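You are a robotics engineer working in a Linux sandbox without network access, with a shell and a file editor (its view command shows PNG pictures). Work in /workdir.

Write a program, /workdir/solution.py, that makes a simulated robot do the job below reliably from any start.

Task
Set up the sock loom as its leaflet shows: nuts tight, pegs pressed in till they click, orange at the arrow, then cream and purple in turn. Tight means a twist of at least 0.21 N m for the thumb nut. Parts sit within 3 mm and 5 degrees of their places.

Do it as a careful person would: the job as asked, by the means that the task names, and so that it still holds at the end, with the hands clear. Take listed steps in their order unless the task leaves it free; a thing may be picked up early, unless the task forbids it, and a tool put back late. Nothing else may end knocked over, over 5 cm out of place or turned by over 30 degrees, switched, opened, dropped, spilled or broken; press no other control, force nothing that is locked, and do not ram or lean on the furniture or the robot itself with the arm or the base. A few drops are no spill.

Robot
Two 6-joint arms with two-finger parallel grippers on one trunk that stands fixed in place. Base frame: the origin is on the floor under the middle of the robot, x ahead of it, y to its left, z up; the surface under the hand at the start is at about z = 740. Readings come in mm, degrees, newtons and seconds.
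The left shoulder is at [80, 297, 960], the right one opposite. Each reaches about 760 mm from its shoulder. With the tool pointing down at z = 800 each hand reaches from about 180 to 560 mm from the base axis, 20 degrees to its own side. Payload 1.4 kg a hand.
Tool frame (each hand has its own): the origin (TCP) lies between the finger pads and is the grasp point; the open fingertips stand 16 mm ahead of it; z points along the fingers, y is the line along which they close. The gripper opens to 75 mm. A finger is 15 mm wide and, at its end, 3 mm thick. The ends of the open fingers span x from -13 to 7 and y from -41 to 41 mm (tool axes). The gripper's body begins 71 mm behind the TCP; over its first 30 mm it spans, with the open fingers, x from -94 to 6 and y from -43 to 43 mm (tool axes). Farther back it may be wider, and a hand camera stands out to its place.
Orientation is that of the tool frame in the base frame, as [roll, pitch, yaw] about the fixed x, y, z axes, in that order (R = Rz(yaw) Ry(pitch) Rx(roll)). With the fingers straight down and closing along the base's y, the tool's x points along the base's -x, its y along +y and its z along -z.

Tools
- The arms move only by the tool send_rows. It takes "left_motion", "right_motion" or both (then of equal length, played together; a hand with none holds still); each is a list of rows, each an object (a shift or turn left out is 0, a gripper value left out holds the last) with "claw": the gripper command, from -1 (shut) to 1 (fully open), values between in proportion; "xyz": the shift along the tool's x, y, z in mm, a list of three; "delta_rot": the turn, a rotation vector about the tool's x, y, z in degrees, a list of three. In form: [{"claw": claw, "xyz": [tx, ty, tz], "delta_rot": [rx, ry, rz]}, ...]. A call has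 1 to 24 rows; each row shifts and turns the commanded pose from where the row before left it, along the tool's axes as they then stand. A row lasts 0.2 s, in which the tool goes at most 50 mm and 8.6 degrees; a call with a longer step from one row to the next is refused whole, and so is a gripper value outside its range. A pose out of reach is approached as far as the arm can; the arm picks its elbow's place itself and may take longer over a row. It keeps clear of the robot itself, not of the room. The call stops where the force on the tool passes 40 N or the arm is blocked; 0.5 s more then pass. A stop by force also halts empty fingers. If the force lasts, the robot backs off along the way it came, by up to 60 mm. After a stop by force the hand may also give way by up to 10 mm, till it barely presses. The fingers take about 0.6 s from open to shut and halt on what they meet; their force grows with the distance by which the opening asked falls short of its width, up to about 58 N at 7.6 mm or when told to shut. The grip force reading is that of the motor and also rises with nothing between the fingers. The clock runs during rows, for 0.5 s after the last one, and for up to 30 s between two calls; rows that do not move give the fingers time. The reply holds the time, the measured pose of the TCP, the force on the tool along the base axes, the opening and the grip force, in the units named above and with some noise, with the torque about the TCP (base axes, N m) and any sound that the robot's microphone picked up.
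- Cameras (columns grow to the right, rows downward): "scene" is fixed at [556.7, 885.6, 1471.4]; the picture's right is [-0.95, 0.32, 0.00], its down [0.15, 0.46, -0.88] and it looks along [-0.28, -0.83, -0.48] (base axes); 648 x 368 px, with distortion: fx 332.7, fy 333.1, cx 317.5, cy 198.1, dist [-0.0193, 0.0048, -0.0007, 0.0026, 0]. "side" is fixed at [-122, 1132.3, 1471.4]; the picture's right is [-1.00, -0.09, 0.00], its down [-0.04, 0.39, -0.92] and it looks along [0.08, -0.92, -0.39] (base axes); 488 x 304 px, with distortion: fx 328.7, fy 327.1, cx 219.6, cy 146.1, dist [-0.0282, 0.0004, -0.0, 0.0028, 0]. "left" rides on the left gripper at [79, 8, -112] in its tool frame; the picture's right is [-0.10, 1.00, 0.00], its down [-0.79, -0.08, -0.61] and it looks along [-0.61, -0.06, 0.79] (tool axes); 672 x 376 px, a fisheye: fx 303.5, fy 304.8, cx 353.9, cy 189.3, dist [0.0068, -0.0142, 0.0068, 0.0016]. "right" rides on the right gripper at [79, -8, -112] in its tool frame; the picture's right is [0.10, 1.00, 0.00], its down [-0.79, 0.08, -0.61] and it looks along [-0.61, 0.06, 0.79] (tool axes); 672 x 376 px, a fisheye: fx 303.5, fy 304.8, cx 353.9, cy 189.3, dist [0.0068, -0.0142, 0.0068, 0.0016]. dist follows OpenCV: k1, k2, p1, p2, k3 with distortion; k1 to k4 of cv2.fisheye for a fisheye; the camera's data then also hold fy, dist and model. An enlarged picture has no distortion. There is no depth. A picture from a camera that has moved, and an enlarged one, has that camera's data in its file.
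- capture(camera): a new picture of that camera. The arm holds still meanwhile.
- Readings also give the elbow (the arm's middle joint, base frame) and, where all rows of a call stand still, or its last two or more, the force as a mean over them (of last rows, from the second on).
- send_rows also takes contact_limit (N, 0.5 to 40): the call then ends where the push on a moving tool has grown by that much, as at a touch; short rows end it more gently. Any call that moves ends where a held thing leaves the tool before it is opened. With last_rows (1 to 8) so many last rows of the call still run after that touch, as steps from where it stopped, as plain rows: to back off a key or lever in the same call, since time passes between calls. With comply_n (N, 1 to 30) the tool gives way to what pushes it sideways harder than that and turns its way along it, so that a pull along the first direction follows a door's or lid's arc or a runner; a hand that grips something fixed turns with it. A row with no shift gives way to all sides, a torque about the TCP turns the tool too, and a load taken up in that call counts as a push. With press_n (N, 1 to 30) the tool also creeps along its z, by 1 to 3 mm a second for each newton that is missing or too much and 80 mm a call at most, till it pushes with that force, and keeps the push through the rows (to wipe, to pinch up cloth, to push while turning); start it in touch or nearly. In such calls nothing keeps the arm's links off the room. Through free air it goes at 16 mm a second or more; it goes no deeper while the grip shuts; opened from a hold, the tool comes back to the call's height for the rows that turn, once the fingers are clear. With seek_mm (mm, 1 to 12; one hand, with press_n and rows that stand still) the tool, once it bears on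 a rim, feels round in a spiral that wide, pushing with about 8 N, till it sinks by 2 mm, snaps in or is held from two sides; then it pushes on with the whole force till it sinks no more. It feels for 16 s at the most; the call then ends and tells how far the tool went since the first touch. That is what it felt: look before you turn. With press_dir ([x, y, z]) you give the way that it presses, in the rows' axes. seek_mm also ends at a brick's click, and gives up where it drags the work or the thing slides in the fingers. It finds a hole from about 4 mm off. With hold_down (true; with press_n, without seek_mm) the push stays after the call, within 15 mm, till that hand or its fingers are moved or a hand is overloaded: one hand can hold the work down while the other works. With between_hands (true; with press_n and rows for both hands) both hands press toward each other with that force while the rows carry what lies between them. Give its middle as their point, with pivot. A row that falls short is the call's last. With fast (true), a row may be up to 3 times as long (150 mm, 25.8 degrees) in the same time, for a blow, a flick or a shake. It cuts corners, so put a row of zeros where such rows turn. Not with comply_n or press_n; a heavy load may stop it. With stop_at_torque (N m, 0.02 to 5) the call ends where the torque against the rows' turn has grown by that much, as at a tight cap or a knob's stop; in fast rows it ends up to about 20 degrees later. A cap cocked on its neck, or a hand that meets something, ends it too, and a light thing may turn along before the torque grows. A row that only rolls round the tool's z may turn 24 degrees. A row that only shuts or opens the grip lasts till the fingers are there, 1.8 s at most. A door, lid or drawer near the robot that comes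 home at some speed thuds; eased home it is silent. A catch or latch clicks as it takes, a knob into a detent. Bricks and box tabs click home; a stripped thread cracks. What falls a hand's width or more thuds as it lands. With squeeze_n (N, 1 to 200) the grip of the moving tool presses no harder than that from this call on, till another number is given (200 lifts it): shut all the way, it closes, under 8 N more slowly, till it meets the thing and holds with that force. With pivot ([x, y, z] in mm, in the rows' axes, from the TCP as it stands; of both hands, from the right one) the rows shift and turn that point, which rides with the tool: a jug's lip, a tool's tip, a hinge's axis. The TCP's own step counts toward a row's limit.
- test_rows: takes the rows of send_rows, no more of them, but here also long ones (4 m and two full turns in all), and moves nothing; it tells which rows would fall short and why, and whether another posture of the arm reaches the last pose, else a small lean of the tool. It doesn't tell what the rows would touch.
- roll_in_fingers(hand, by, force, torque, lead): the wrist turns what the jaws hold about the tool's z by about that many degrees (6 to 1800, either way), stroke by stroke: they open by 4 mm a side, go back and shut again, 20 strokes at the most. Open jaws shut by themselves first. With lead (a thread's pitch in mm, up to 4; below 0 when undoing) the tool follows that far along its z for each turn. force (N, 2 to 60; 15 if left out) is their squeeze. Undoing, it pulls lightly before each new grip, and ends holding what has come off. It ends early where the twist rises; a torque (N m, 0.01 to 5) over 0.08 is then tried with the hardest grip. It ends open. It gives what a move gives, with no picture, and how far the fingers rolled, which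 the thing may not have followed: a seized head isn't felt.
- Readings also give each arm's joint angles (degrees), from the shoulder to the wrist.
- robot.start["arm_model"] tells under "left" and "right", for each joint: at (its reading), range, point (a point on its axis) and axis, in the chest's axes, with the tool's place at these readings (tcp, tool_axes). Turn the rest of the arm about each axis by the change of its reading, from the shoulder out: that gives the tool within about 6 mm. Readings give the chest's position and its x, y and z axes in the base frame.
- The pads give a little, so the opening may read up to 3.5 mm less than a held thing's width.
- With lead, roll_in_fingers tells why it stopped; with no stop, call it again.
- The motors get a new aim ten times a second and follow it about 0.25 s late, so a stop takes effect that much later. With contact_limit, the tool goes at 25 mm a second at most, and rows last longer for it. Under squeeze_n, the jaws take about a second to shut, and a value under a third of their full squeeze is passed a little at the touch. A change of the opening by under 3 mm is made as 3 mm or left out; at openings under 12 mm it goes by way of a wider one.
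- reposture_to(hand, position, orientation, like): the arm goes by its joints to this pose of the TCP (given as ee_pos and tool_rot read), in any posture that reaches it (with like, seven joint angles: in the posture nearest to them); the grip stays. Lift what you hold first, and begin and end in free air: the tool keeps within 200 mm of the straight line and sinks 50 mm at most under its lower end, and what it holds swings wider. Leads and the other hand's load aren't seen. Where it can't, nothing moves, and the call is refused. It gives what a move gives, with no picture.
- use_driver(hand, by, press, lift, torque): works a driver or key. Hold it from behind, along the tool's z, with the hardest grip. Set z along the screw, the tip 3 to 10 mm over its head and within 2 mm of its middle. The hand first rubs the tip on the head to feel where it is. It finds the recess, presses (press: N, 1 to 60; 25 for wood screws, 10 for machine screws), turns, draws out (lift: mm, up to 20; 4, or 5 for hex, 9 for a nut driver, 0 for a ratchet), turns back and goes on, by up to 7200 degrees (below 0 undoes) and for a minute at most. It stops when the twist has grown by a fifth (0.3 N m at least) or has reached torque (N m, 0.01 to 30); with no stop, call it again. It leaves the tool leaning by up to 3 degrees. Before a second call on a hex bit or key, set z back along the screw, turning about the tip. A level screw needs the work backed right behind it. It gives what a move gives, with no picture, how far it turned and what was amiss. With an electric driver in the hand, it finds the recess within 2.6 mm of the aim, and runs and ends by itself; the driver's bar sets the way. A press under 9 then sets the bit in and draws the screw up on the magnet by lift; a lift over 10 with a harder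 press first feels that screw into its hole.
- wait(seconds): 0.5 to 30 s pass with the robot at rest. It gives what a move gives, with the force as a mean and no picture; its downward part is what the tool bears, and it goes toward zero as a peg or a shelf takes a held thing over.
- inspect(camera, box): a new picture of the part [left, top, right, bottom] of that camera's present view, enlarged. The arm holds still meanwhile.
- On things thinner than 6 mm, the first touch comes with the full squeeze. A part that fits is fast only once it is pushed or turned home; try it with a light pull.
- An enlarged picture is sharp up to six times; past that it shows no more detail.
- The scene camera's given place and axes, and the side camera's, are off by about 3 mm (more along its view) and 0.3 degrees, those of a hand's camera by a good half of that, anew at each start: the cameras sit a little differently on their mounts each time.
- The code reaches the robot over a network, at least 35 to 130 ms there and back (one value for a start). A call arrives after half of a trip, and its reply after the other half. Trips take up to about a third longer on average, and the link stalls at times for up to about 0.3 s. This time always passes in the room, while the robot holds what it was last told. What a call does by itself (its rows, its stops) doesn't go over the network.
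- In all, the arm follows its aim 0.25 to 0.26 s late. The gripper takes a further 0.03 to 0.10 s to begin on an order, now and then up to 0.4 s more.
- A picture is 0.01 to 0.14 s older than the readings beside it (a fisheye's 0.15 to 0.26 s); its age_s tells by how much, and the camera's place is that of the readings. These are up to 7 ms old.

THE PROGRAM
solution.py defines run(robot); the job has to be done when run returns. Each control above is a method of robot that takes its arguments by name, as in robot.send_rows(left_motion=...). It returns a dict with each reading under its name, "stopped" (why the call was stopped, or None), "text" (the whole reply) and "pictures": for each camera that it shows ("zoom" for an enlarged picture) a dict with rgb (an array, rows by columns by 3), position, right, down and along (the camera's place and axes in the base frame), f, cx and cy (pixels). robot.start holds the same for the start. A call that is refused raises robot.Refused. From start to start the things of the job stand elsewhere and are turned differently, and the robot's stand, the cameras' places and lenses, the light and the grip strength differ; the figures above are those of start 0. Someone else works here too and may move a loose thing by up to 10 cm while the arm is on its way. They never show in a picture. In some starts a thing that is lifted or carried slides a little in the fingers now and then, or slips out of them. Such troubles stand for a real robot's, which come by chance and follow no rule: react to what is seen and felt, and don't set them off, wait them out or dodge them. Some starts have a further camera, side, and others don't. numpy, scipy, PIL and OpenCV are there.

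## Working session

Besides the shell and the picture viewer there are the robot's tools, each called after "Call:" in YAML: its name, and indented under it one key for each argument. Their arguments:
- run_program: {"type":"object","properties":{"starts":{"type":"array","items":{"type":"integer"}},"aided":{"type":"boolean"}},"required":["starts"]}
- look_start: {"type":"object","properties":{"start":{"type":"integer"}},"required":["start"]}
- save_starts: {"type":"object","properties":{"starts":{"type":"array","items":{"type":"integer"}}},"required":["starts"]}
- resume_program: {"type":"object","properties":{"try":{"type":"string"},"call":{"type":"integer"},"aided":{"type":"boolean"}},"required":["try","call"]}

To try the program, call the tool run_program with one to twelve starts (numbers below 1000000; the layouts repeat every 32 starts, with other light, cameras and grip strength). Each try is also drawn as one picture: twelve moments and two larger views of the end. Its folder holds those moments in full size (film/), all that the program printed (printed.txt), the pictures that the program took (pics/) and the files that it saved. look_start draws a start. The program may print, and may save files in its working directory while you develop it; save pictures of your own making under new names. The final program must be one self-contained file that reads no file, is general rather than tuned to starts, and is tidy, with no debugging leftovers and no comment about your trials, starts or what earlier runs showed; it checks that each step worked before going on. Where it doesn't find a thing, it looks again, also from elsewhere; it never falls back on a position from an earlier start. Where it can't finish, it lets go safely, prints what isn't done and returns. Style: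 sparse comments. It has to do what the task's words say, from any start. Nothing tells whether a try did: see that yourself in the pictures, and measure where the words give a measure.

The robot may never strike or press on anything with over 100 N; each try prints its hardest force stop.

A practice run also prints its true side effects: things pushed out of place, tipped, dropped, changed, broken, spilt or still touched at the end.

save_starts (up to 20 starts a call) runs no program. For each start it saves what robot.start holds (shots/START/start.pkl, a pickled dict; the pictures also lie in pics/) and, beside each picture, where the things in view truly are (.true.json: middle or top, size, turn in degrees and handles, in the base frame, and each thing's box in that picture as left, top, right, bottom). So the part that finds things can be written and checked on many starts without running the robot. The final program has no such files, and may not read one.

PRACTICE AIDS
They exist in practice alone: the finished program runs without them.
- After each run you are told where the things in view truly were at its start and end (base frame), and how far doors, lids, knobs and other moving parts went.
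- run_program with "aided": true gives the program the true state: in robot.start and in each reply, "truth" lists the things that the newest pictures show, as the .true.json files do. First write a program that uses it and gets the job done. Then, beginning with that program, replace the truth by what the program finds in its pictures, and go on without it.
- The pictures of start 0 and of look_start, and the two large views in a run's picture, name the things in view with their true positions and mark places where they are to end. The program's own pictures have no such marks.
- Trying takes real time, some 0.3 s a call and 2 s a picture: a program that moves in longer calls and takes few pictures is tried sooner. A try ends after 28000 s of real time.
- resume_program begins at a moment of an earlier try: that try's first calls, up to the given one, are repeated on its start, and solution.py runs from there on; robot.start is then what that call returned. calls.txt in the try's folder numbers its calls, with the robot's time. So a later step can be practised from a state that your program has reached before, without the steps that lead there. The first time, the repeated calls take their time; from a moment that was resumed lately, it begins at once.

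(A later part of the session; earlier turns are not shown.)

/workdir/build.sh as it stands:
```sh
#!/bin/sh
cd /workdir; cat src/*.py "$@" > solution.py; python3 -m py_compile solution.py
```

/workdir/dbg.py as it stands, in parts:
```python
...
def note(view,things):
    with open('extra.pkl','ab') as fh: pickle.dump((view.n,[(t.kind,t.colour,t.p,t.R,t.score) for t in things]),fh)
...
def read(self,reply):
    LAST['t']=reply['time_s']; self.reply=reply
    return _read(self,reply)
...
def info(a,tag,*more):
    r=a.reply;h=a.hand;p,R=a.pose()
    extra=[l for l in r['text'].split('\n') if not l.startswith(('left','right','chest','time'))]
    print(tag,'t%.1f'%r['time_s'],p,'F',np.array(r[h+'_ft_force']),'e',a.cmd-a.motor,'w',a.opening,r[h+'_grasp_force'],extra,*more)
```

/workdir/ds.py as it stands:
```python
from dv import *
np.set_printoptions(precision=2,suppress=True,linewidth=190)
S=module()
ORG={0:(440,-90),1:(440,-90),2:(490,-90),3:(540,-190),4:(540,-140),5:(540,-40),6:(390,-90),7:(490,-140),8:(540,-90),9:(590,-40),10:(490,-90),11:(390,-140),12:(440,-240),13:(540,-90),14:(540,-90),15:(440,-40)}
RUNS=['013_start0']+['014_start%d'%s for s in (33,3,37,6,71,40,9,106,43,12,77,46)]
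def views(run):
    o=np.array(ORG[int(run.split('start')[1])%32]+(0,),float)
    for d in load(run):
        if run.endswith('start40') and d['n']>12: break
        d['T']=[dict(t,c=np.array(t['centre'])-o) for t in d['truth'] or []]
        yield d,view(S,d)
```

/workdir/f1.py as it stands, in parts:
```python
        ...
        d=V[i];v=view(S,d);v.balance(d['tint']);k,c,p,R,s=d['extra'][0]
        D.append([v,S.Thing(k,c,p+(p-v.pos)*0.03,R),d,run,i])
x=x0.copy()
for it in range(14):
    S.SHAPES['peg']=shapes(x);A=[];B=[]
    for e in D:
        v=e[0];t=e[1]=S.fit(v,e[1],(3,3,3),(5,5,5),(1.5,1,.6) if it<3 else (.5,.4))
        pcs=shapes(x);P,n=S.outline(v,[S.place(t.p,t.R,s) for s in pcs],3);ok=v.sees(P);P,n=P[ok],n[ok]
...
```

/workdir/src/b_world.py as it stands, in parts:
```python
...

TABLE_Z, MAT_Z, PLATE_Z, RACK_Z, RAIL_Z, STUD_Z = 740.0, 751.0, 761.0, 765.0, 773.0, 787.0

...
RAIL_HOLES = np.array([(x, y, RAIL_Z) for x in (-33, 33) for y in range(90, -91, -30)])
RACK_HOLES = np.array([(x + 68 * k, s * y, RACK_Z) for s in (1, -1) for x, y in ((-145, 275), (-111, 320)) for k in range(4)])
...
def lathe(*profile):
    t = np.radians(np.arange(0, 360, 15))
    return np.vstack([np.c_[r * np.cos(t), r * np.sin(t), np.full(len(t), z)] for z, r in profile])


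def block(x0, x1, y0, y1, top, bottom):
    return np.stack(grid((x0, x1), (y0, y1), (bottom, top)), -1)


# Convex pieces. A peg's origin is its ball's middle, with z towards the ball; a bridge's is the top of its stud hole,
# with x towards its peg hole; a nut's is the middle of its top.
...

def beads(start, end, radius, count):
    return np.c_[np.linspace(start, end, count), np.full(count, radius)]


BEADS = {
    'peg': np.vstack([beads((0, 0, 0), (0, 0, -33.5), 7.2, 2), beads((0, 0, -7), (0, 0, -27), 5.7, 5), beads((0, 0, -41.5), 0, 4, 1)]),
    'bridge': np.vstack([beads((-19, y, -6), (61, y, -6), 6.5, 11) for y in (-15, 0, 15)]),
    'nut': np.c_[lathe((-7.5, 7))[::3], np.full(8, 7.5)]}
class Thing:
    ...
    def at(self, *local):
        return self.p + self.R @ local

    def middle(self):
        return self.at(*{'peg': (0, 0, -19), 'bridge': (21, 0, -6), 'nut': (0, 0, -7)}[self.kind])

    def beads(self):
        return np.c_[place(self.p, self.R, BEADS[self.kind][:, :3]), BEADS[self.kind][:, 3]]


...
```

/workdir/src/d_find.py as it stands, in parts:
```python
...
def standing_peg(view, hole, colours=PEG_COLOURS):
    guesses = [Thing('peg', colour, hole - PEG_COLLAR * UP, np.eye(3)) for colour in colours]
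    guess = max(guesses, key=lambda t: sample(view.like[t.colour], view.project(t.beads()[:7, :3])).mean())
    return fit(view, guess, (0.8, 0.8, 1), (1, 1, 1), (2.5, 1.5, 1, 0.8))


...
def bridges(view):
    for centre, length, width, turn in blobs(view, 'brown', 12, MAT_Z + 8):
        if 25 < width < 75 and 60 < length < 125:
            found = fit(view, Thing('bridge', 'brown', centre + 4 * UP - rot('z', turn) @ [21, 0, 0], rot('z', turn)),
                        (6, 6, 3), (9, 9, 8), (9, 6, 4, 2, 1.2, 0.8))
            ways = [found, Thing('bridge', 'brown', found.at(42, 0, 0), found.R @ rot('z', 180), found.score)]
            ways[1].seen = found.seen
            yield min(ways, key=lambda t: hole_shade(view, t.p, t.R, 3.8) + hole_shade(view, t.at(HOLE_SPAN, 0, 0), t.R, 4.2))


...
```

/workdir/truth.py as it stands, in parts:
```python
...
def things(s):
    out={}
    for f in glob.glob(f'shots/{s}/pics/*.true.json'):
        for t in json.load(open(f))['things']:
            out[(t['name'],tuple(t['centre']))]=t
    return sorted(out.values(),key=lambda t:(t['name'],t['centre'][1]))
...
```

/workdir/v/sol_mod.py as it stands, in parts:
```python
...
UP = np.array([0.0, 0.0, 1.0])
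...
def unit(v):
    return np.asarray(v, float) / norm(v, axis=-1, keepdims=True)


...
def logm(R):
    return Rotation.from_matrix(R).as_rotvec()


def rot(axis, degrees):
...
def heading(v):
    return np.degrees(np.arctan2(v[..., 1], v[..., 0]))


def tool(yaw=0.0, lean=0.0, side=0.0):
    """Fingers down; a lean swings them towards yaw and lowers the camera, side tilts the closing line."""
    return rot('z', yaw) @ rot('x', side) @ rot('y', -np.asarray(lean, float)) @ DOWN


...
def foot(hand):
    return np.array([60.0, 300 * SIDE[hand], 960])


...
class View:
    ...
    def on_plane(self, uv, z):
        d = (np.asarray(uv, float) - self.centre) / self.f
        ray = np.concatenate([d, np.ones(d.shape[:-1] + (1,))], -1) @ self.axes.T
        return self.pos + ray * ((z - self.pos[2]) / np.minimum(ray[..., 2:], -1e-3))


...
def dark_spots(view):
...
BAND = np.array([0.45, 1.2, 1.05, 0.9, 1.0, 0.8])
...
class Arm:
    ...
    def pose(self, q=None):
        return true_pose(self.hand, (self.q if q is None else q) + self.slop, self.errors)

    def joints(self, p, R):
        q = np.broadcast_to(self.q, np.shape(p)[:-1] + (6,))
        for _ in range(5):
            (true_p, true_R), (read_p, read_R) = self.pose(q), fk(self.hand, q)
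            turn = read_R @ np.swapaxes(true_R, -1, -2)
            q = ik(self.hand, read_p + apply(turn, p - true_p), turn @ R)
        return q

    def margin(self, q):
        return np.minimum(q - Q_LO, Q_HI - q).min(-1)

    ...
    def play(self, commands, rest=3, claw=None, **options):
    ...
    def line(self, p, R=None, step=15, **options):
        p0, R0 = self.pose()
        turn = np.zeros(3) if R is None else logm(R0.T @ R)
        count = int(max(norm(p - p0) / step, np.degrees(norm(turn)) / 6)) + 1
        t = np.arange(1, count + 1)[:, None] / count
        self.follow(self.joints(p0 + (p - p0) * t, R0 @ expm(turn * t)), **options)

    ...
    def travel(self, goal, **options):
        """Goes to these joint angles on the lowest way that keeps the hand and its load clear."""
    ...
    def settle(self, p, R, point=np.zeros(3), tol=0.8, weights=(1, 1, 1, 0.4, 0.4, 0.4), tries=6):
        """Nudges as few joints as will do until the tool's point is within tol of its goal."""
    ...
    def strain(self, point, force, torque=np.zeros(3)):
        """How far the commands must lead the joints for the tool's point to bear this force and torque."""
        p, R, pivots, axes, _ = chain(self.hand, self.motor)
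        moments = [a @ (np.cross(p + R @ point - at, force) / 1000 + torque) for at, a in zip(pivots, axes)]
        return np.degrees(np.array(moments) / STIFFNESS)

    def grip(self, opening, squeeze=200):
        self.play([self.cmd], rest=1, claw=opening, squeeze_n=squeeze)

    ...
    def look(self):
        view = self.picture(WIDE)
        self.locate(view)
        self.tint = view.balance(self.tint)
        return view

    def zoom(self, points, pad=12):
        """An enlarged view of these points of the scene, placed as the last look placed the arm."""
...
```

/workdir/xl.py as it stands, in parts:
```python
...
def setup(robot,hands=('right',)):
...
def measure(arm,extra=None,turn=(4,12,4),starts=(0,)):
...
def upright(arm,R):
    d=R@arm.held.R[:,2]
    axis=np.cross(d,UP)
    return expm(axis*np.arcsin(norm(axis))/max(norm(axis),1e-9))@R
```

View /workdir/v/a.png

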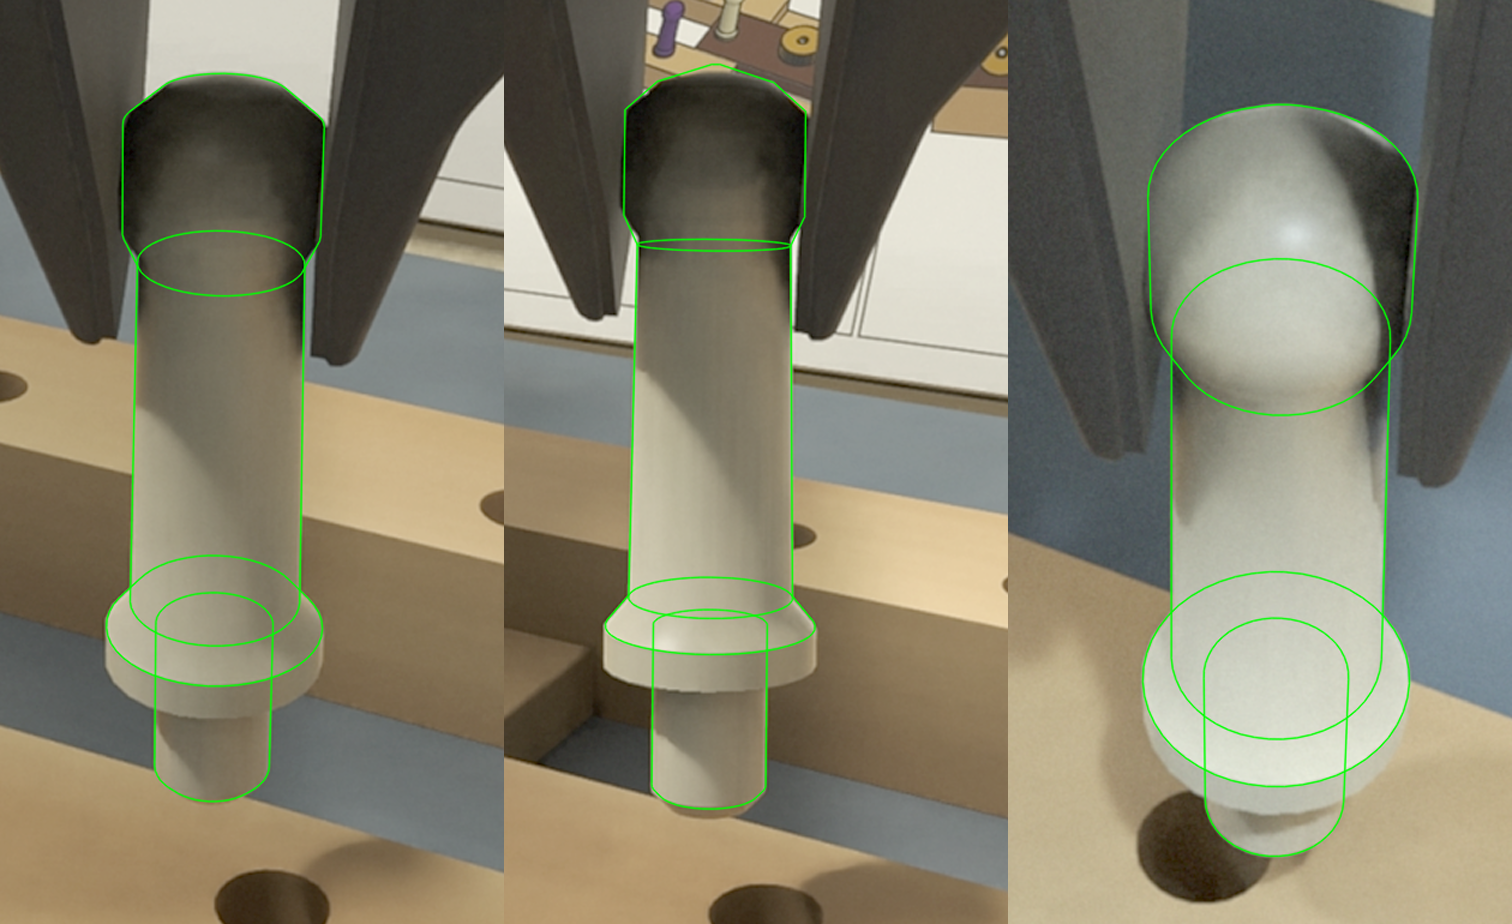

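```bash
cd /workdir && cat > f2.py <<'E'
from ds import *
out={'bridge':[],'nut':[]};rails=[]
def tri(rays):
    A=sum(np.eye(3)-np.outer(d,d) for o,d in rays);b=sum((np.eye(3)-np.outer(d,d))@o for o,d in rays)
    P=np.linalg.solve(A,b);return P,max(np.linalg.norm(np.cross(P-o,d)) for o,d in rays),np.linalg.eigvalsh(A)[0]
for run in RUNS:
    G=[]
    for d,v in views(run):
        if d['holes']<8: continue
        sp=S.dark_spots(v)
        for t in d['T']:
            k=t['name'].split()[1]
            if k=='peg' or t['tilt']: continue
            for s in sp:
                P=v.on_plane(s[:2],t['foot_top_z'][1]+1)
                if np.linalg.norm((P-t['c'])[:2])<(40 if k=='bridge' else 5):
                    for g in G:
                        if np.linalg.norm(g[1]-P)<5: g[2].append((v.pos,S.unit(P-v.pos)));break
                    else: G.append((k,P,[(v.pos,S.unit(P-v.pos))],t))
    for k,P,rays,t in G:
        if len(rays)>1:
            P,e,c=tri(rays)
            if c>.1 and e<.5: out[k].append(P[2]-t['foot_top_z'][1]); print(run,k,len(rays),P,'%.2f %.2f'%(e,c),t['foot_top_z'],(S.rot('z',-t['yaw'])@(P-t['c']))[:2])
for k in out: print(k,np.median(out[k]),len(out[k]))
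E
python3 f2.py | tail -32
```

```text
014_start9 bridge 5 [ 95.83 -21.07 764.67] 0.33 1.37 [751.0, 763.0] [-33.98   0.06]
014_start9 bridge 4 [ 92.96 -74.88 764.86] 0.30 0.62 [751.0, 763.0] [19.91  0.01]
014_start106 bridge 4 [ 126.13 -188.98  764.59] 0.20 0.71 [751.0, 763.0] [-33.65   0.02]
014_start106 bridge 5 [ 104.78 -139.44  764.79] 0.32 1.08 [751.0, 763.0] [20.3   0.32]
014_start106 nut 7 [-124.91   40.08  768.16] 0.15 1.52 [751.0, 766.0] [-0.08  0.09]
014_start106 nut 4 [-148.91  -26.07  767.83] 0.11 0.24 [751.0, 766.0] [ 0.1  -0.06]
014_start106 bridge 3 [-143.12  150.69  764.88] 0.03 0.20 [751.0, 763.0] [19.88  0.04]
014_start106 bridge 2 [-197.06  151.49  764.85] 0.06 0.19 [751.0, 763.0] [-34.07  -0.11]
014_start43 nut 6 [-124.98   40.1   768.24] 0.25 1.69 [751.0, 766.0] [-0.1   0.02]
014_start43 nut 8 [-97.93 -13.01 768.08] 0.17 2.22 [751.0, 766.0] [-0.05 -0.05]
014_start43 bridge 4 [-127.08  198.38  764.86] 0.09 0.63 [751.0, 763.0] [20.16 -0.4 ]
014_start43 bridge 3 [-168.8   164.15  764.97] 0.10 0.44 [751.0, 763.0] [-33.8   -0.74]
014_start43 bridge 4 [100.1  -95.16 764.67] 0.28 0.85 [751.0, 763.0] [-34.06  -0.34]
014_start43 bridge 4 [ 105.67 -148.83  764.95] 0.15 0.45 [751.0, 763.0] [19.9  -0.41]
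014_start12 nut 5 [-138.96    6.14  768.29] 0.20 1.22 [751.0, 766.0] [-0.13  0.07]
014_start12 bridge 3 [-146.95  198.26  765.23] 0.08 0.26 [751.0, 763.0] [20.18 -0.57]
014_start12 bridge 2 [-189.05  164.67  765.32] 0.12 0.26 [751.0, 763.0] [-33.67  -0.18]
014_start12 bridge 7 [ 99.35  -1.04 764.88] 0.45 1.36 [751.0, 763.0] [20.03 -0.09]
014_start12 bridge 6 [103.77 -54.8  764.95] 0.38 1.25 [751.0, 763.0] [-33.91   0.19]
014_start77 bridge 3 [-168.03   99.27  764.67] 0.12 0.33 [751.0, 763.0] [20.13 -0.18]
014_start77 nut 7 [-124.94   39.96  768.13] 0.19 1.94 [751.0, 766.0] [0.04 0.06]
014_start77 nut 3 [-157.89  -27.2   767.51] 0.08 0.24 [751.0, 766.0] [0.01 0.22]
014_start77 bridge 7 [-122.22 -168.92  764.99] 0.26 1.36 [751.0, 763.0] [20.01 -0.4 ]
014_start77 bridge 4 [-175.42 -178.16  764.74] 0.17 0.60 [751.0, 763.0] [-33.98  -0.26]
014_start46 bridge 4 [-111.96  207.11  764.9 ] 0.19 0.33 [751.0, 763.0] [20.1   0.43]
014_start46 bridge 4 [-145.18  164.55  765.11] 0.11 0.26 [751.0, 763.0] [-33.88   0.4 ]
014_start46 nut 7 [-106.93   66.05  768.12] 0.16 1.50 [751.0, 766.0] [0.06 0.06]
014_start46 nut 7 [-136.96  -63.06  768.31] 0.21 1.15 [751.0, 766.0] [-0.05  0.04]
014_start46 bridge 6 [-135.15 -114.08  765.09] 0.20 0.97 [751.0, 763.0] [-33.92  -0.15]
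014_start46 bridge 5 [-135.07 -167.98  765.3 ] 0.18 0.83 [751.0, 763.0] [19.98 -0.07]
bridge 1.86944577269918 38
nut 2.0853391264357697 23
```

```bash
cd /workdir && sed -i 's/^x0=.*/x0=np.array([4.05,1.1,10,2.5,2,5.87,5.5,39.7,41.8,49.4,6.5,51.3,4.0])/; s/p+(p-v.pos)\*0.03,R)/p+(p-v.pos)*0.01+R[:,2]*0.3,R)/; s/for it in range(14)/for it in range(3,16)/; s/t=e\[1\]=S.fit(v,e\[1\],(3,3,3),(5,5,5),(1.5,1,.6) if it<3 else (.5,.4))/t=e[1]=S.fit(v,e[1],(3,3,3),(5,5,5),(1.5,1,.6) if it<4 else (.5,.4))/' f1.py && python3 f1.py
```

```text
{'rs': np.float64(4.06), 'ch': np.float64(0.34), 'ls': np.float64(9.23), 'tc': np.float64(2.48), 'cone': np.float64(2.0), 'rb0': np.float64(5.85), 'rb1': np.float64(5.48), 'h0': np.float64(38.69), 'h1': np.float64(41.17), 'h2': np.float64(48.65), 'rh': np.float64(6.44), 'h3': np.float64(50.62), 'r3': np.float64(4.23)} 0.36705637573172445
015_start8 8 [-2.67  1.66  4.1 ] b 33.5 tip [22.69  0.12 42.45] 0.67
015_start8 10 [-2.9   1.72  4.34] b 33.8 tip [22.69  0.12 42.52] 0.99
015_start8 12 [-3.01  1.71  4.15] b 35.1 tip [23.44 -0.14 41.74] 0.98
015_start8 14 [-2.87  1.66  3.93] b 37.4 tip [25.03 -0.73 40.43] 0.97
015_start8 18 [-2.98  1.38  3.82] b 43.8 tip [28.83 -1.51 36.93] 0.95
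015_start8 20 [-3.5   1.74  3.62] b 52.0 tip [32.69 -1.4  31.84] 0.94
015_start0 8 [-1.59  1.15  4.88] b 11.9 tip [ 7.89  1.14 49.89] 0.93
015_start0 10 [-1.49  1.21  4.68] b 11.9 tip [ 8.01  1.08 49.69] 0.97
015_start0 12 [-1.41  1.21  4.44] b 11.8 tip [ 7.98  1.   49.47] 1.00
015_start0 14 [-1.2   1.21  4.06] b 11.9 tip [ 8.27  0.83 49.08] 0.99
015_start0 16 [-1.53  1.24  4.47] b 12.0 tip [ 8.07  0.64 49.45] 1.00
015_start0 20 [-1.75  1.17  2.96] b 13.3 tip [ 8.81  1.47 47.73] 1.00
015_start0 22 [-1.8   1.18  2.81] b 14.7 tip [ 9.9   1.51 47.3 ] 0.99
```

View /workdir/v/a.png

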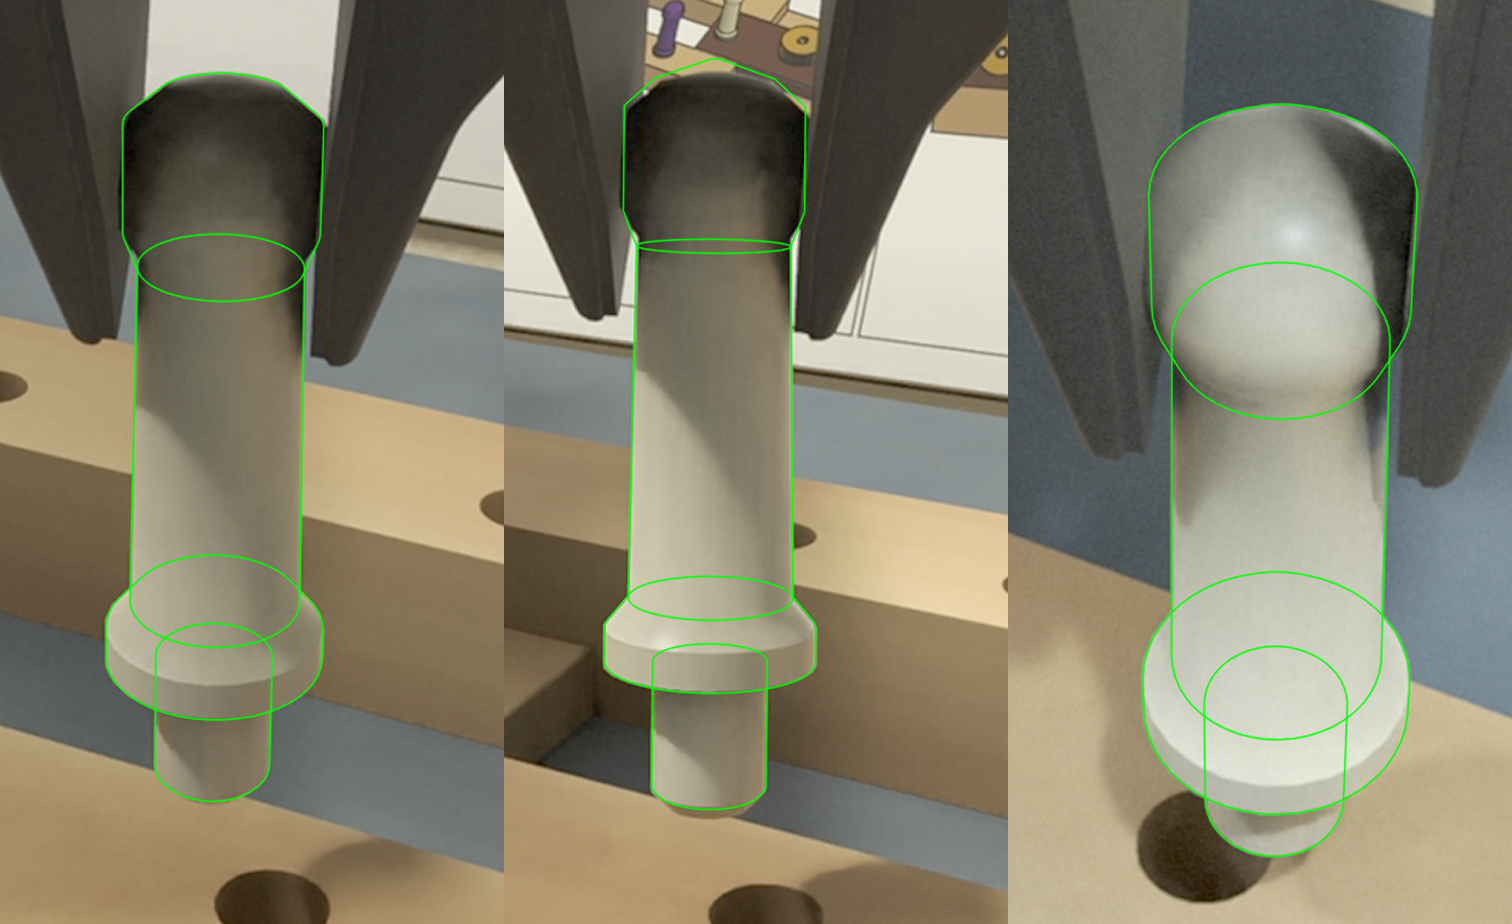

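```bash
cd /workdir && python3 - <<'E'
s=open('src/b_world.py').read()
s=s.replace("740.0, 751.0, 761.0, 765.0, 773.0, 787.0","740.0, 751.0, 759.0, 763.0, 771.0, 785.0")
a=s.index("# Convex pieces.");b=s.index("def beads(")
s=s[:a]+'''# Convex pieces. A peg's origin is its head's middle, with z towards the head; a bridge's is the top of its stud hole,
# with x towards its peg hole; a nut's is the middle of its top.
PEG_TIP, PEG_COLLAR, HEAD, HOLE_SPAN = -45.8, -35.8, 6.5, 54.0
SHAPES = {
    'peg': [lathe((PEG_TIP, 3), (-44.6, 4.05), (PEG_COLLAR, 4.05)), lathe((PEG_COLLAR, 7.5), (-33.3, 7.5), (-31.3, 5.85)),
            lathe((-31.3, 5.85), (-6.3, 5.5)), lathe((-6.3, 5.5), (-3.8, HEAD), (3.7, HEAD), (5.6, 4.2), (6.2, 0.3))],
    'bridge': [block(-26, 66, -21.5, 21.5, 0, -12)],
    'nut': [lathe((-15, 14), (0, 14))]}


'''+s[b:]
s=s.replace("beads((0, 0, 0), (0, 0, -33.5), 7.2, 2), beads((0, 0, -7), (0, 0, -27), 5.7, 5), beads((0, 0, -41.5), 0, 4, 1)","beads((0, 0, 0), (0, 0, -34), 7.2, 2), beads((0, 0, -7), (0, 0, -27), 5.8, 5), beads((0, 0, -42), 0, 4, 1)")
s=s.replace("beads((-19, y, -6), (61, y, -6), 6.5, 11)","beads((-20, y, -6), (60, y, -6), 6.5, 11)").replace("'peg': (0, 0, -19), 'bridge': (21, 0, -6)","'peg': (0, 0, -19.8), 'bridge': (20, 0, -6)")
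open('src/b_world.py','w').write(s)
s=open('src/d_find.py').read()
s=s.replace("BALL","HEAD").replace("[21, 0, 0]","[20, 0, 0]").replace("found.at(42, 0, 0)","found.at(40, 0, 0)")
open('src/d_find.py','w').write(s)
E
cat > x8.py <<'E'
def push(arm,point,force):
    s=arm.strain(point,force)
    lead=s+np.clip(s/0.5,-1,1)*BAND
    arm.play([arm.motor+lead],rest=2)
def run(robot):
    rng=np.random.default_rng(0)
    (a,),things,T,o=setup(robot)
    L={440:12,540:35,490:24,590:45,390:10}[int(o[0])]
    peg=min([t for t in things if t.p[1]<0],key=lambda t:-t.p[1]+abs(t.p[0]+30)); peg.p=RACK_HOLES[norm(RACK_HOLES-peg.p,axis=1).argmin()]-PEG_COLLAR*UP
    pad=np.array([-1.,0,9]); R=tool(0,L); p=peg.p-R@pad
    a.grip(36); a.travel(a.joints(p+50*UP,R)); a.look(); a.line(p+25*UP,R); v=a.look(); 
    z=a.zoom(peg.beads()[:,:3],14); f=standing_peg(z,peg.p+PEG_COLLAR*UP); note(z,[f]); print('standing',f.p-peg.p,f.score,'view',z.n)
    a.settle(p+12*UP,R); a.line(p,R); print('miss',a.settle(p,R,pad))
    a.grip(0); info(a,'grip'); P,Q=a.pose(); things.remove(peg)
    a.held=Thing('peg','cream',Q.T@(peg.p-P),Q.T); print('expected ball',a.held.p)
    a.line(P+35*UP,Q,step=6); a.look(); measure(a)
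    for k in (3,10,6,1,4):
        hole=RAIL_HOLES[k]; yaw=heading(hole+o-foot('right'))
        R=upright(a,tool(yaw*0.7,L)); tip=a.held.at(0,0,PEG_TIP); q=a.joints(hole+12*UP-R@tip,R)
        if a.margin(q)<2: print('unreachable',k,q); continue
        a.travel(q); v=a.look(); z=measure(a,hole[None]); tip=a.held.at(0,0,PEG_TIP); R=upright(a,R)
        print('hole',k,'holes',v.holes); goal=hole
        for attempt in range(7):
            a.heard=''
            m0=a.settle(goal+2.5*UP-R@tip,R,tip,tol=0.5,weights=(1,1,.5,.3,.3,.1))
            P,Q=a.pose(); a.line(goal-3*UP-Q@tip,Q,step=2)
            P,Q=a.pose(); at=P+Q@tip-goal
            print('  peck',attempt,'hover',-m0[:3],'landed',at,'F',np.array(a.reply['right_ft_force']),a.heard,'IN' if at[2]<-1.8 else '')
            if at[2]<-1.8 and k==4: break
            a.line(goal+3*UP-Q@tip,Q,step=3)
        else: 
            a.line(goal+15*UP-R@tip,R); continue
        for F in (3,6,9,12,16,20,24):
            a.heard=''
            try: push(a,tip,-F*UP)
            except Trouble as e: print('stopped',e); break
            P,Q=a.pose(); print('   F',F,P+Q@tip-goal,np.degrees(logm(Q@R.T)),'read',np.array(a.reply['right_ft_force']),a.heard)
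            if a.heard: break
        for F in (8,0): push(a,tip,-F*UP)
        P,Q=a.pose(); print('   relaxed',P+Q@tip-goal,np.degrees(logm(Q@R.T)))
        a.grip(24); info(a,'open'); P,Q=a.pose(); a.line(P+30*UP,Q); a.look(); info(a,'end',a.heard)
E
./build.sh dbg.py xl.py x8.py
```

```text
(no output)
```

Call:
run_program:
  starts: [32,8]
  aided: true

```text
start 32: the program ran to its end; ended at 330 s after 254 calls; force stops 0; side effects: none; picture: runs/016_start32/film.png
truly, at the start (base frame, mm): loom bridge middle [257.0, 87.0, 757.0], turned 77.0 degrees; loom bridge middle [305.0, -237.0, 757.0], turned -90.0 degrees; thumb nut middle [315.0, -50.0, 758.0], turned -90.0 degrees; thumb nut middle [299.0, -102.0, 758.0], turned 110.0 degrees; loom peg middle [375.0, 328.0, 754.0], turned 88.0 degrees; loom peg middle [421.0, -482.0, 758.0], turned 11.0 degrees; loom peg middle [309.0, 139.0, 758.0], turned -177.0 degrees; loom peg middle [290.0, -312.0, 758.0], turned 176.0 degrees; loom peg middle [340.0, 268.0, 758.0], turned 76.0 degrees; loom peg middle [310.0, -447.0, 758.0], turned -99.0 degrees; loom peg middle [352.0, 151.0, 758.0], turned 109.0 degrees; loom peg middle [338.0, -336.0, 758.0], turned -95.0 degrees; loom peg middle [431.0, 185.0, 779.0], turned -90.0 degrees; loom peg middle [431.0, -365.0, 779.0], turned -90.0 degrees; loom peg middle [459.0, 291.0, 758.0], turned 96.0 degrees; loom peg middle [460.0, -458.0, 758.0], turned 142.0 degrees
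truly, at the end (base frame, mm): loom bridge middle [257.0, 87.0, 757.0], turned 77.0 degrees; loom bridge middle [305.0, -237.0, 757.0], turned -90.0 degrees; thumb nut middle [315.0, -50.0, 758.0], turned -90.0 degrees; thumb nut middle [299.0, -102.0, 758.0], turned 110.0 degrees; loom peg middle [375.0, 328.0, 753.0], turned 93.0 degrees; loom peg middle [421.0, -482.0, 758.0], turned 11.0 degrees; loom peg middle [309.0, 139.0, 758.0], turned -177.0 degrees; loom peg middle [290.0, -312.0, 758.0], turned 176.0 degrees; loom peg middle [340.0, 268.0, 758.0], turned 76.0 degrees; loom peg middle [310.0, -447.0, 758.0], turned -99.0 degrees; loom peg middle [352.0, 151.0, 758.0], turned 109.0 degrees; loom peg middle [338.0, -336.0, 758.0], turned -95.0 degrees; loom peg middle [431.0, 185.0, 779.0], turned -90.0 degrees; loom peg middle [407.0, -120.0, 787.0], turned -72.0 degrees; loom peg middle [459.0, 291.0, 758.0], turned 96.0 degrees; loom peg middle [460.0, -458.0, 758.0], turned 142.0 degrees
[ 1.2  1.6 -0.8] F [5.6 1.4 6.7]  
  peck 4 hover [-0.7 -0.2  0. ] landed [ 0.5  1.2 -1.2] F [-0.2  0.4  2.7]  
  peck 5 hover [-0.1 -0.   2. ] landed [-1.8 -0.3 -0.2] F [0.7 0.1 6.8]  
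  peck 6 hover [-0.6 -0.3 -0.7] landed [3.2 2.4 0.6] F [0.6 1.1 2.4]  
   held ball [-1.6  0.3  6.9] b 11.3 side 3.7 tip [ 7.3  3.2 51.8] score 1.00 seen 0.61 view 14
hole 6 holes 10
  peck 0 hover [ 0.1  0.1 -1.9] landed [ 0.5 -0.4 -2.5] F [-0.2  1.4  2.1]  IN
  peck 1 hover [-1.5  0.2 -0.1] landed [-0.6 -0.  -1.5] F [-5.3 -1.6 -0.4]  
  peck 2 hover [-0.5 -0.  -0.1] landed [ 0.   0.7 -1.6] F [ 0.3 -0.4  3.2]  
  peck 3 hover [0.  0.1 1.1] landed [ 0.5 -0.2 -3.2] F [0.3 0.3 2.4]  IN
  peck 4 hover [-0.3 -0.1  1.3] landed [-0.1  0.2 -1.6] F [-1.7 -1.1  4.1]  
  peck 5 hover [ 0.4  0.1 -0.7] landed [-0.   0.2 -1.8] F [ 0.2 -0.1  4.6]  IN
  peck 6 hover [ 0.5  0.2 -0.1] landed [-0.  -0.3 -3.2] F [0.4 0.6 2.7]  IN
   held ball [-1.5  0.3  6.8] b 11.0 side 4.2 tip [ 7.2  3.7 51.6] score 0.99 seen 0.63 view 16
hole 1 holes 14
  peck 0 hover [-1.1 -0.3 -0.2] landed [2.4 2.5 0.2] F [-3.2 -3.6  1.6]  
  peck 1 hover [-0.1 -0.1 -1.1] landed [0.1 0.7 0.1] F [-1.9 -0.5  5.3]  
  peck 2 hover [-0.4 -0.2  0.8] landed [ 0.8  0.7 -0.4] F [1.1 0.1 4.1]  
  peck 3 hover [ 0.3 -0.  -1.4] landed [ 1.4 -0.2 -0.6] F [1.9 1.9 7.1]  
  peck 4 hover [-0.   0.2  0.7] landed [0.9 1.1 0. ] F [-0.5 -0.1  5.6]  
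  peck 5 hover [0.4 0.1 1. ] landed [1.2 1.1 0.1] F [1.  1.3 7.1]  
  peck 6 hover [ 0.4  0.2 -1.3] landed [-0.   0.4  0.1] F [3.4 2.3 7.6]  
   held ball [-1.5  0.4  6.6] b 11.1 side 4.7 tip [ 7.3  4.1 51.4] score 0.96 seen 0.64 view 18
hole 4 holes 10
  peck 0 hover [ 0.7  1.1 -0.3] landed [ 2.4  2.5 -1.2] F [1.3 0.  6.7]  
  peck 1 hover [ 0.2 -0.1  0.7] landed [-0.2  0.1 -3.5] F [0.  1.6 2.9]  IN
   F 3 [-0.7 -0.6 -7.3] [ 2.3 -0.1 -2.7] read [1.  1.5 2.8] 
   F 6 [ -2.6  -0.4 -11.3] [ 2.2  0.2 -2.6] read [1.4 0.7 8.7] 
   F 9 [ -3.6   0.3 -12.2] [ 2.2  0.3 -2.5] read [ 1.2  0.  13.3] 
   F 12 [ -3.9  -0.3 -13.2] [ 2.1  0.4 -2.6] read [ 0.7  1.9 15.5] 
   F 16 [ -5.6  -1.7 -14.8] [ 2.   0.7 -2.7] read [ 2.1  2.1 20.1] 
   F 20 [ -7.9  -1.4 -16.1] [ 1.7  0.9 -2.4] read [ 0.1  1.7 21.7] 
   F 24 [ -8.8  -1.9 -18.6] [ 1.2  1.  -2.3] read [ 2.3  2.6 26.7] 
   relaxed [ -1.6  -0.3 -10.3] [ 1.7 -0.4 -2.5]
open t327.7 [-37.4 -32.9 812.6] F [1.5 1.6 1.9] e [ 0.1  0.5  0.1 -0.2 -0.  -0. ] w 23.9 0.1 []
end t329.5 [-38.  -33.  842.5] F [-0.4 -0.1 -2.5] e [ 0.1 -1.4 -1.7  1.1 -0.1  0.1] w 23.9 0.0 []

start 8: the program ran to its end; ended at 302 s after 227 calls; force stops 0; side effects: none; picture: runs/016_start8/film.png
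truly, at the start (base frame, mm): loom bridge middle [367.0, 70.0, 757.0], turned 166.0 degrees; loom bridge middle [382.0, -234.0, 757.0], turned 37.0 degrees; thumb nut middle [398.0, -24.0, 758.0], turned 42.0 degrees; thumb nut middle [406.0, -109.0, 758.0], turned -60.0 degrees; loom peg middle [523.0, 337.0, 747.0], turned 80.0 degrees; loom peg middle [472.0, -454.0, 758.0], turned -139.0 degrees; loom peg middle [445.0, 150.0, 758.0], turned -84.0 degrees; loom peg middle [430.0, -325.0, 758.0], turned 128.0 degrees; loom peg middle [353.0, 242.0, 758.0], turned 152.0 degrees; loom peg middle [376.0, -490.0, 758.0], turned 110.0 degrees; loom peg middle [463.0, 185.0, 779.0], turned -90.0 degrees; loom peg middle [463.0, -365.0, 779.0], turned -90.0 degrees; loom peg middle [543.0, 154.0, 758.0], turned -94.0 degrees; loom peg middle [531.0, -365.0, 779.0], turned -90.0 degrees; loom peg middle [547.0, 288.0, 758.0], turned 167.0 degrees; loom peg middle [616.0, -452.0, 758.0], turned -132.0 degrees
truly, at the end (base frame, mm): loom bridge middle [367.0, 70.0, 757.0], turned 166.0 degrees; loom bridge middle [383.0, -234.0, 757.0], turned 37.0 degrees; thumb nut middle [398.0, -24.0, 758.0], turned 42.0 degrees; thumb nut middle [406.0, -109.0, 758.0], turned -60.0 degrees; loom peg middle [523.0, 337.0, 747.0], turned 80.0 degrees; loom peg middle [472.0, -454.0, 758.0], turned -139.0 degrees; loom peg middle [445.0, 150.0, 758.0], turned -84.0 degrees; loom peg middle [430.0, -325.0, 758.0], turned 128.0 degrees; loom peg middle [353.0, 242.0, 758.0], turned 152.0 degrees; loom peg middle [376.0, -490.0, 758.0], turned 110.0 degrees; loom peg middle [463.0, 185.0, 779.0], turned -90.0 degrees; loom peg middle [463.0, -365.0, 779.0], turned -90.0 degrees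; loom peg middle [543.0, 154.0, 758.0], turned -94.0 degrees; loom peg middle [507.0, -120.0, 787.0], turned -77.0 degrees; loom peg middle [547.0, 288.0, 758.0], turned 167.0 degrees; loom peg middle [616.0, -452.0, 758.0], turned -132.0 degrees
  
  peck 3 hover [0.3 0.3 0.3] landed [ 0.5  0.7 -1.5] F [0.1 0.1 3.1]  
  peck 4 hover [-3.3 -1.4 -2.9] landed [ 1.4  0.5 -1.2] F [-7.5 -1.7  0.9]  
  peck 5 hover [0.2 0.2 0.5] landed [-2.2 -0.5 -0.7] F [-3.6 -0.9  4.3]  
  peck 6 hover [-0.3 -0.3  1.6] landed [ 1.9  0.4 -1. ] F [-1.4  0.3  3.8]  
   held ball [-1.4  1.7  9.2] b 34.6 side -4.8 tip [24.5 -2.2 46.8] score 0.99 seen 0.70 view 14
hole 6 holes 12
  peck 0 hover [ 0.2  0.3 -0.5] landed [ 0.3  0.2 -3.8] F [-0.9 -0.3  2.5]  IN
  peck 1 hover [-0.  -0.   0.8] landed [ 0.3  0.2 -3.6] F [1.1 0.3 1.9]  IN
  peck 2 hover [-0.3 -0.1 -0. ] landed [ 0.1 -0.1 -3.2] F [-1.3  0.3  2.3]  IN
  peck 3 hover [-0.6 -0.2 -0.3] landed [ 0.3  1.  -1.1] F [-1.1  0.7  5.1]  
  peck 4 hover [ 0.  -0.1  1.4] landed [ 1.   0.6 -1.2] F [-0.8  0.   4.8]  
  peck 5 hover [-0.4 -1.2 -2.7] landed [ 0.8  0.7 -1.1] F [-1.7 -0.5  3.6]  
  peck 6 hover [-0.1 -0.2  0.8] landed [ 0.2  1.6 -3.2] F [ 0.  -0.8  2.7]  IN
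   held ball [-1.3  1.7  9. ] b 34.8 side -5.2 tip [24.7 -2.4 46.5] score 0.97 seen 0.70 view 16
hole 1 holes 9
  peck 0 hover [0.2 0.  0.7] landed [ 1.6  0.3 -0.9] F [0.3 0.5 4.7]  
  peck 1 hover [ 0.3 -0.   1.7] landed [ 0.4  1.3 -1.1] F [-0.6 -1.1  5. ]  
  peck 2 hover [-0.5 -0.3  0.8] landed [ 0.3  0.1 -1.2] F [-2.  -0.5  3.3]  
  peck 3 hover [ 0.1 -1.1  1.9] landed [ 1.2  0.1 -0.9] F [-1.9 -0.9  5.9]  
  peck 4 hover [-0.4 -0.2  1.3] landed [ 0.4  1.1 -1.6] F [-1.  -0.5  3.3]  
  peck 5 hover [-0.9  0.   1.7] landed [ 0.5  1.1 -1.6] F [-2.7 -2.   3.4]  
  peck 6 hover [-0.4 -0.2  1.3] landed [ 1.5  0.8 -1.7] F [-0.5  0.1  4.7]  
   held ball [-1.5  1.7  9.1] b 35.9 side -5.6 tip [25.2 -2.8 46. ] score 0.97 seen 0.70 view 18
hole 4 holes 13
  peck 0 hover [0.4 0.3 1.2] landed [-0.5 -0.  -5.7] F [0.6 0.8 2.1]  IN
   F 3 [-2.6 -0.5 -9.9] [ 0.2 -0.3 -0.2] read [2.  1.  2.2] 
   F 6 [ -3.9  -0.  -11.2] [ 0.2 -0.1  0. ] read [1.8 0.5 8.7] 
   F 9 [ -5.   -0.5 -12.1] [ 0.1  0.1 -0. ] read [ 0.7  0.2 11.9] 
   F 12 [ -6.7   0.2 -13.3] [-0.1  0.3  0.1] read [ 1.2  0.1 15.3] 
   F 16 [ -8.8  -2.5 -16.3] [-0.3  0.7 -0. ] read [ 0.6  0.4 17.6] 
   F 20 [ -8.8  -2.7 -18. ] [-0.3  0.7  0. ] read [ 1.5  0.7 20.9] 
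   F 24 [-11.2  -3.2 -23.2] [-0.7  1.2  0.1] read [ 2.1  1.9 24.3] 
   relaxed [ -0.4   1.1 -10.2] [ 0.3 -1.  -0. ]
open t299.7 [-39.9 -33.2 812.7] F [-0.8 -0.9  0.8] e [-0.   0.4 -0.   0.4  0.1 -0.1] w 23.8 0.1 []
end t301.5 [-37.8 -33.7 845.5] F [ 0.6  0.  -2.5] e [ 0.  -1.5 -0.9  1.   0.2 -0.1] w 23.8 0.0 []
```

```bash
cd /workdir && grep -h -i 'snap\|heard' runs/0*/printed.txt | cut -c1-420 | head; grep -l -i snap runs/0*/printed.txt; grep -n 'IN\|heard' runs/016_start*/printed.txt | wc -l; cat runs/016_start*/printed.txt | grep peck | awk '{print}' | cut -c1-100 | head -30; ls runs/016_start8
```

```text
seek t79.7 [-35.6  29.2 810.6] F [-1.1  0.8  9.6] e [-0.3  0.5 -1.2  2.2  0.3  0.5] w 12.9 57.9 ['the left tool went since the first touch: [0.3, -0.2, -9.2]', 'heard: snap', 'stopped in row 10 (left hand): it sank and bears again, or is held from two sides; the commanded pose is now the measured one']
runs/007_start0/printed.txt
10
  peck 0 hover [0.8 0.7 1. ] landed [ 0.2  0.5 -1.4] F [ 0.7 -0.3  3.8]  
  peck 1 hover [ 0.1 -0.4  0.1] landed [ 0.  -1.1 -0.3] F [-1.6 -0.8  5.1]  
  peck 2 hover [-0.4  0.7  0. ] landed [ 0.2  1.  -0.9] F [ 0.7 -0.3  3. ]  
  peck 3 hover [-0.7 -0.7 -0.3] landed [ 0.7  1.  -1.2] F [-0.2  0.3  5.4]  
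  peck 4 hover [-0.5 -0.2  1. ] landed [ 1.   1.  -0.8] F [0.2 0.1 2.5]  
  peck 5 hover [ 0.1  0.2 -1.5] landed [ 1.3  0.2 -1.1] F [-1.2  0.5  4.3]  
  peck 6 hover [-1.  -0.4 -1. ] landed [-1.8 -0.7 -0.7] F [-3.6 -2.9  3.8]  
  peck 0 hover [ 0.1  0.1 -1.1] landed [ 1.9  1.6 -0.6] F [-0.5 -0.5  3.8]  
  peck 1 hover [ 2.5 -0.   0.4] landed [1.  1.3 0.1] F [5.7 3.1 0.7]  
  peck 2 hover [0.9 0.5 0.8] landed [ 0.6  1.5 -1.3] F [1.9 0.9 4. ]  
  peck 3 hover [ 0.5  0.2 -0.7] landed [ 1.2  1.6 -0.8] F [5.6 1.4 6.7]  
  peck 4 hover [-0.7 -0.2  0. ] landed [ 0.5  1.2 -1.2] F [-0.2  0.4  2.7]  
  peck 5 hover [-0.1 -0.   2. ] landed [-1.8 -0.3 -0.2] F [0.7 0.1 6.8]  
  peck 6 hover [-0.6 -0.3 -0.7] landed [3.2 2.4 0.6] F [0.6 1.1 2.4]  
  peck 0 hover [ 0.1  0.1 -1.9] landed [ 0.5 -0.4 -2.5] F [-0.2  1.4  2.1]  IN
  peck 1 hover [-1.5  0.2 -0.1] landed [-0.6 -0.  -1.5] F [-5.3 -1.6 -0.4]  
  peck 2 hover [-0.5 -0.  -0.1] landed [ 0.   0.7 -1.6] F [ 0.3 -0.4  3.2]  
  peck 3 hover [0.  0.1 1.1] landed [ 0.5 -0.2 -3.2] F [0.3 0.3 2.4]  IN
  peck 4 hover [-0.3 -0.1  1.3] landed [-0.1  0.2 -1.6] F [-1.7 -1.1  4.1]  
  peck 5 hover [ 0.4  0.1 -0.7] landed [-0.   0.2 -1.8] F [ 0.2 -0.1  4.6]  IN
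  peck 6 hover [ 0.5  0.2 -0.1] landed [-0.  -0.3 -3.2] F [0.4 0.6 2.7]  IN
  peck 0 hover [-1.1 -0.3 -0.2] landed [2.4 2.5 0.2] F [-3.2 -3.6  1.6]  
  peck 1 hover [-0.1 -0.1 -1.1] landed [0.1 0.7 0.1] F [-1.9 -0.5  5.3]  
  peck 2 hover [-0.4 -0.2  0.8] landed [ 0.8  0.7 -0.4] F [1.1 0.1 4.1]  
  peck 3 hover [ 0.3 -0.  -1.4] landed [ 1.4 -0.2 -0.6] F [1.9 1.9 7.1]  
  peck 4 hover [-0.   0.2  0.7] landed [0.9 1.1 0. ] F [-0.5 -0.1  5.6]  
  peck 5 hover [0.4 0.1 1. ] landed [1.2 1.1 0.1] F [1.  1.3 7.1]  
  peck 6 hover [ 0.4  0.2 -1.3] landed [-0.   0.4  0.1] F [3.4 2.3 7.6]  
  peck 0 hover [ 0.7  1.1 -0.3] landed [ 2.4  2.5 -1.2] F [1.3 0.  6.7]  
  peck 1 hover [ 0.2 -0.1  0.7] landed [-0.2  0.1 -3.5] F [0.  1.6 2.9]  IN
calls.txt
extra.pkl
film
film.png
pics
printed.txt
solution.py
views.pkl
```

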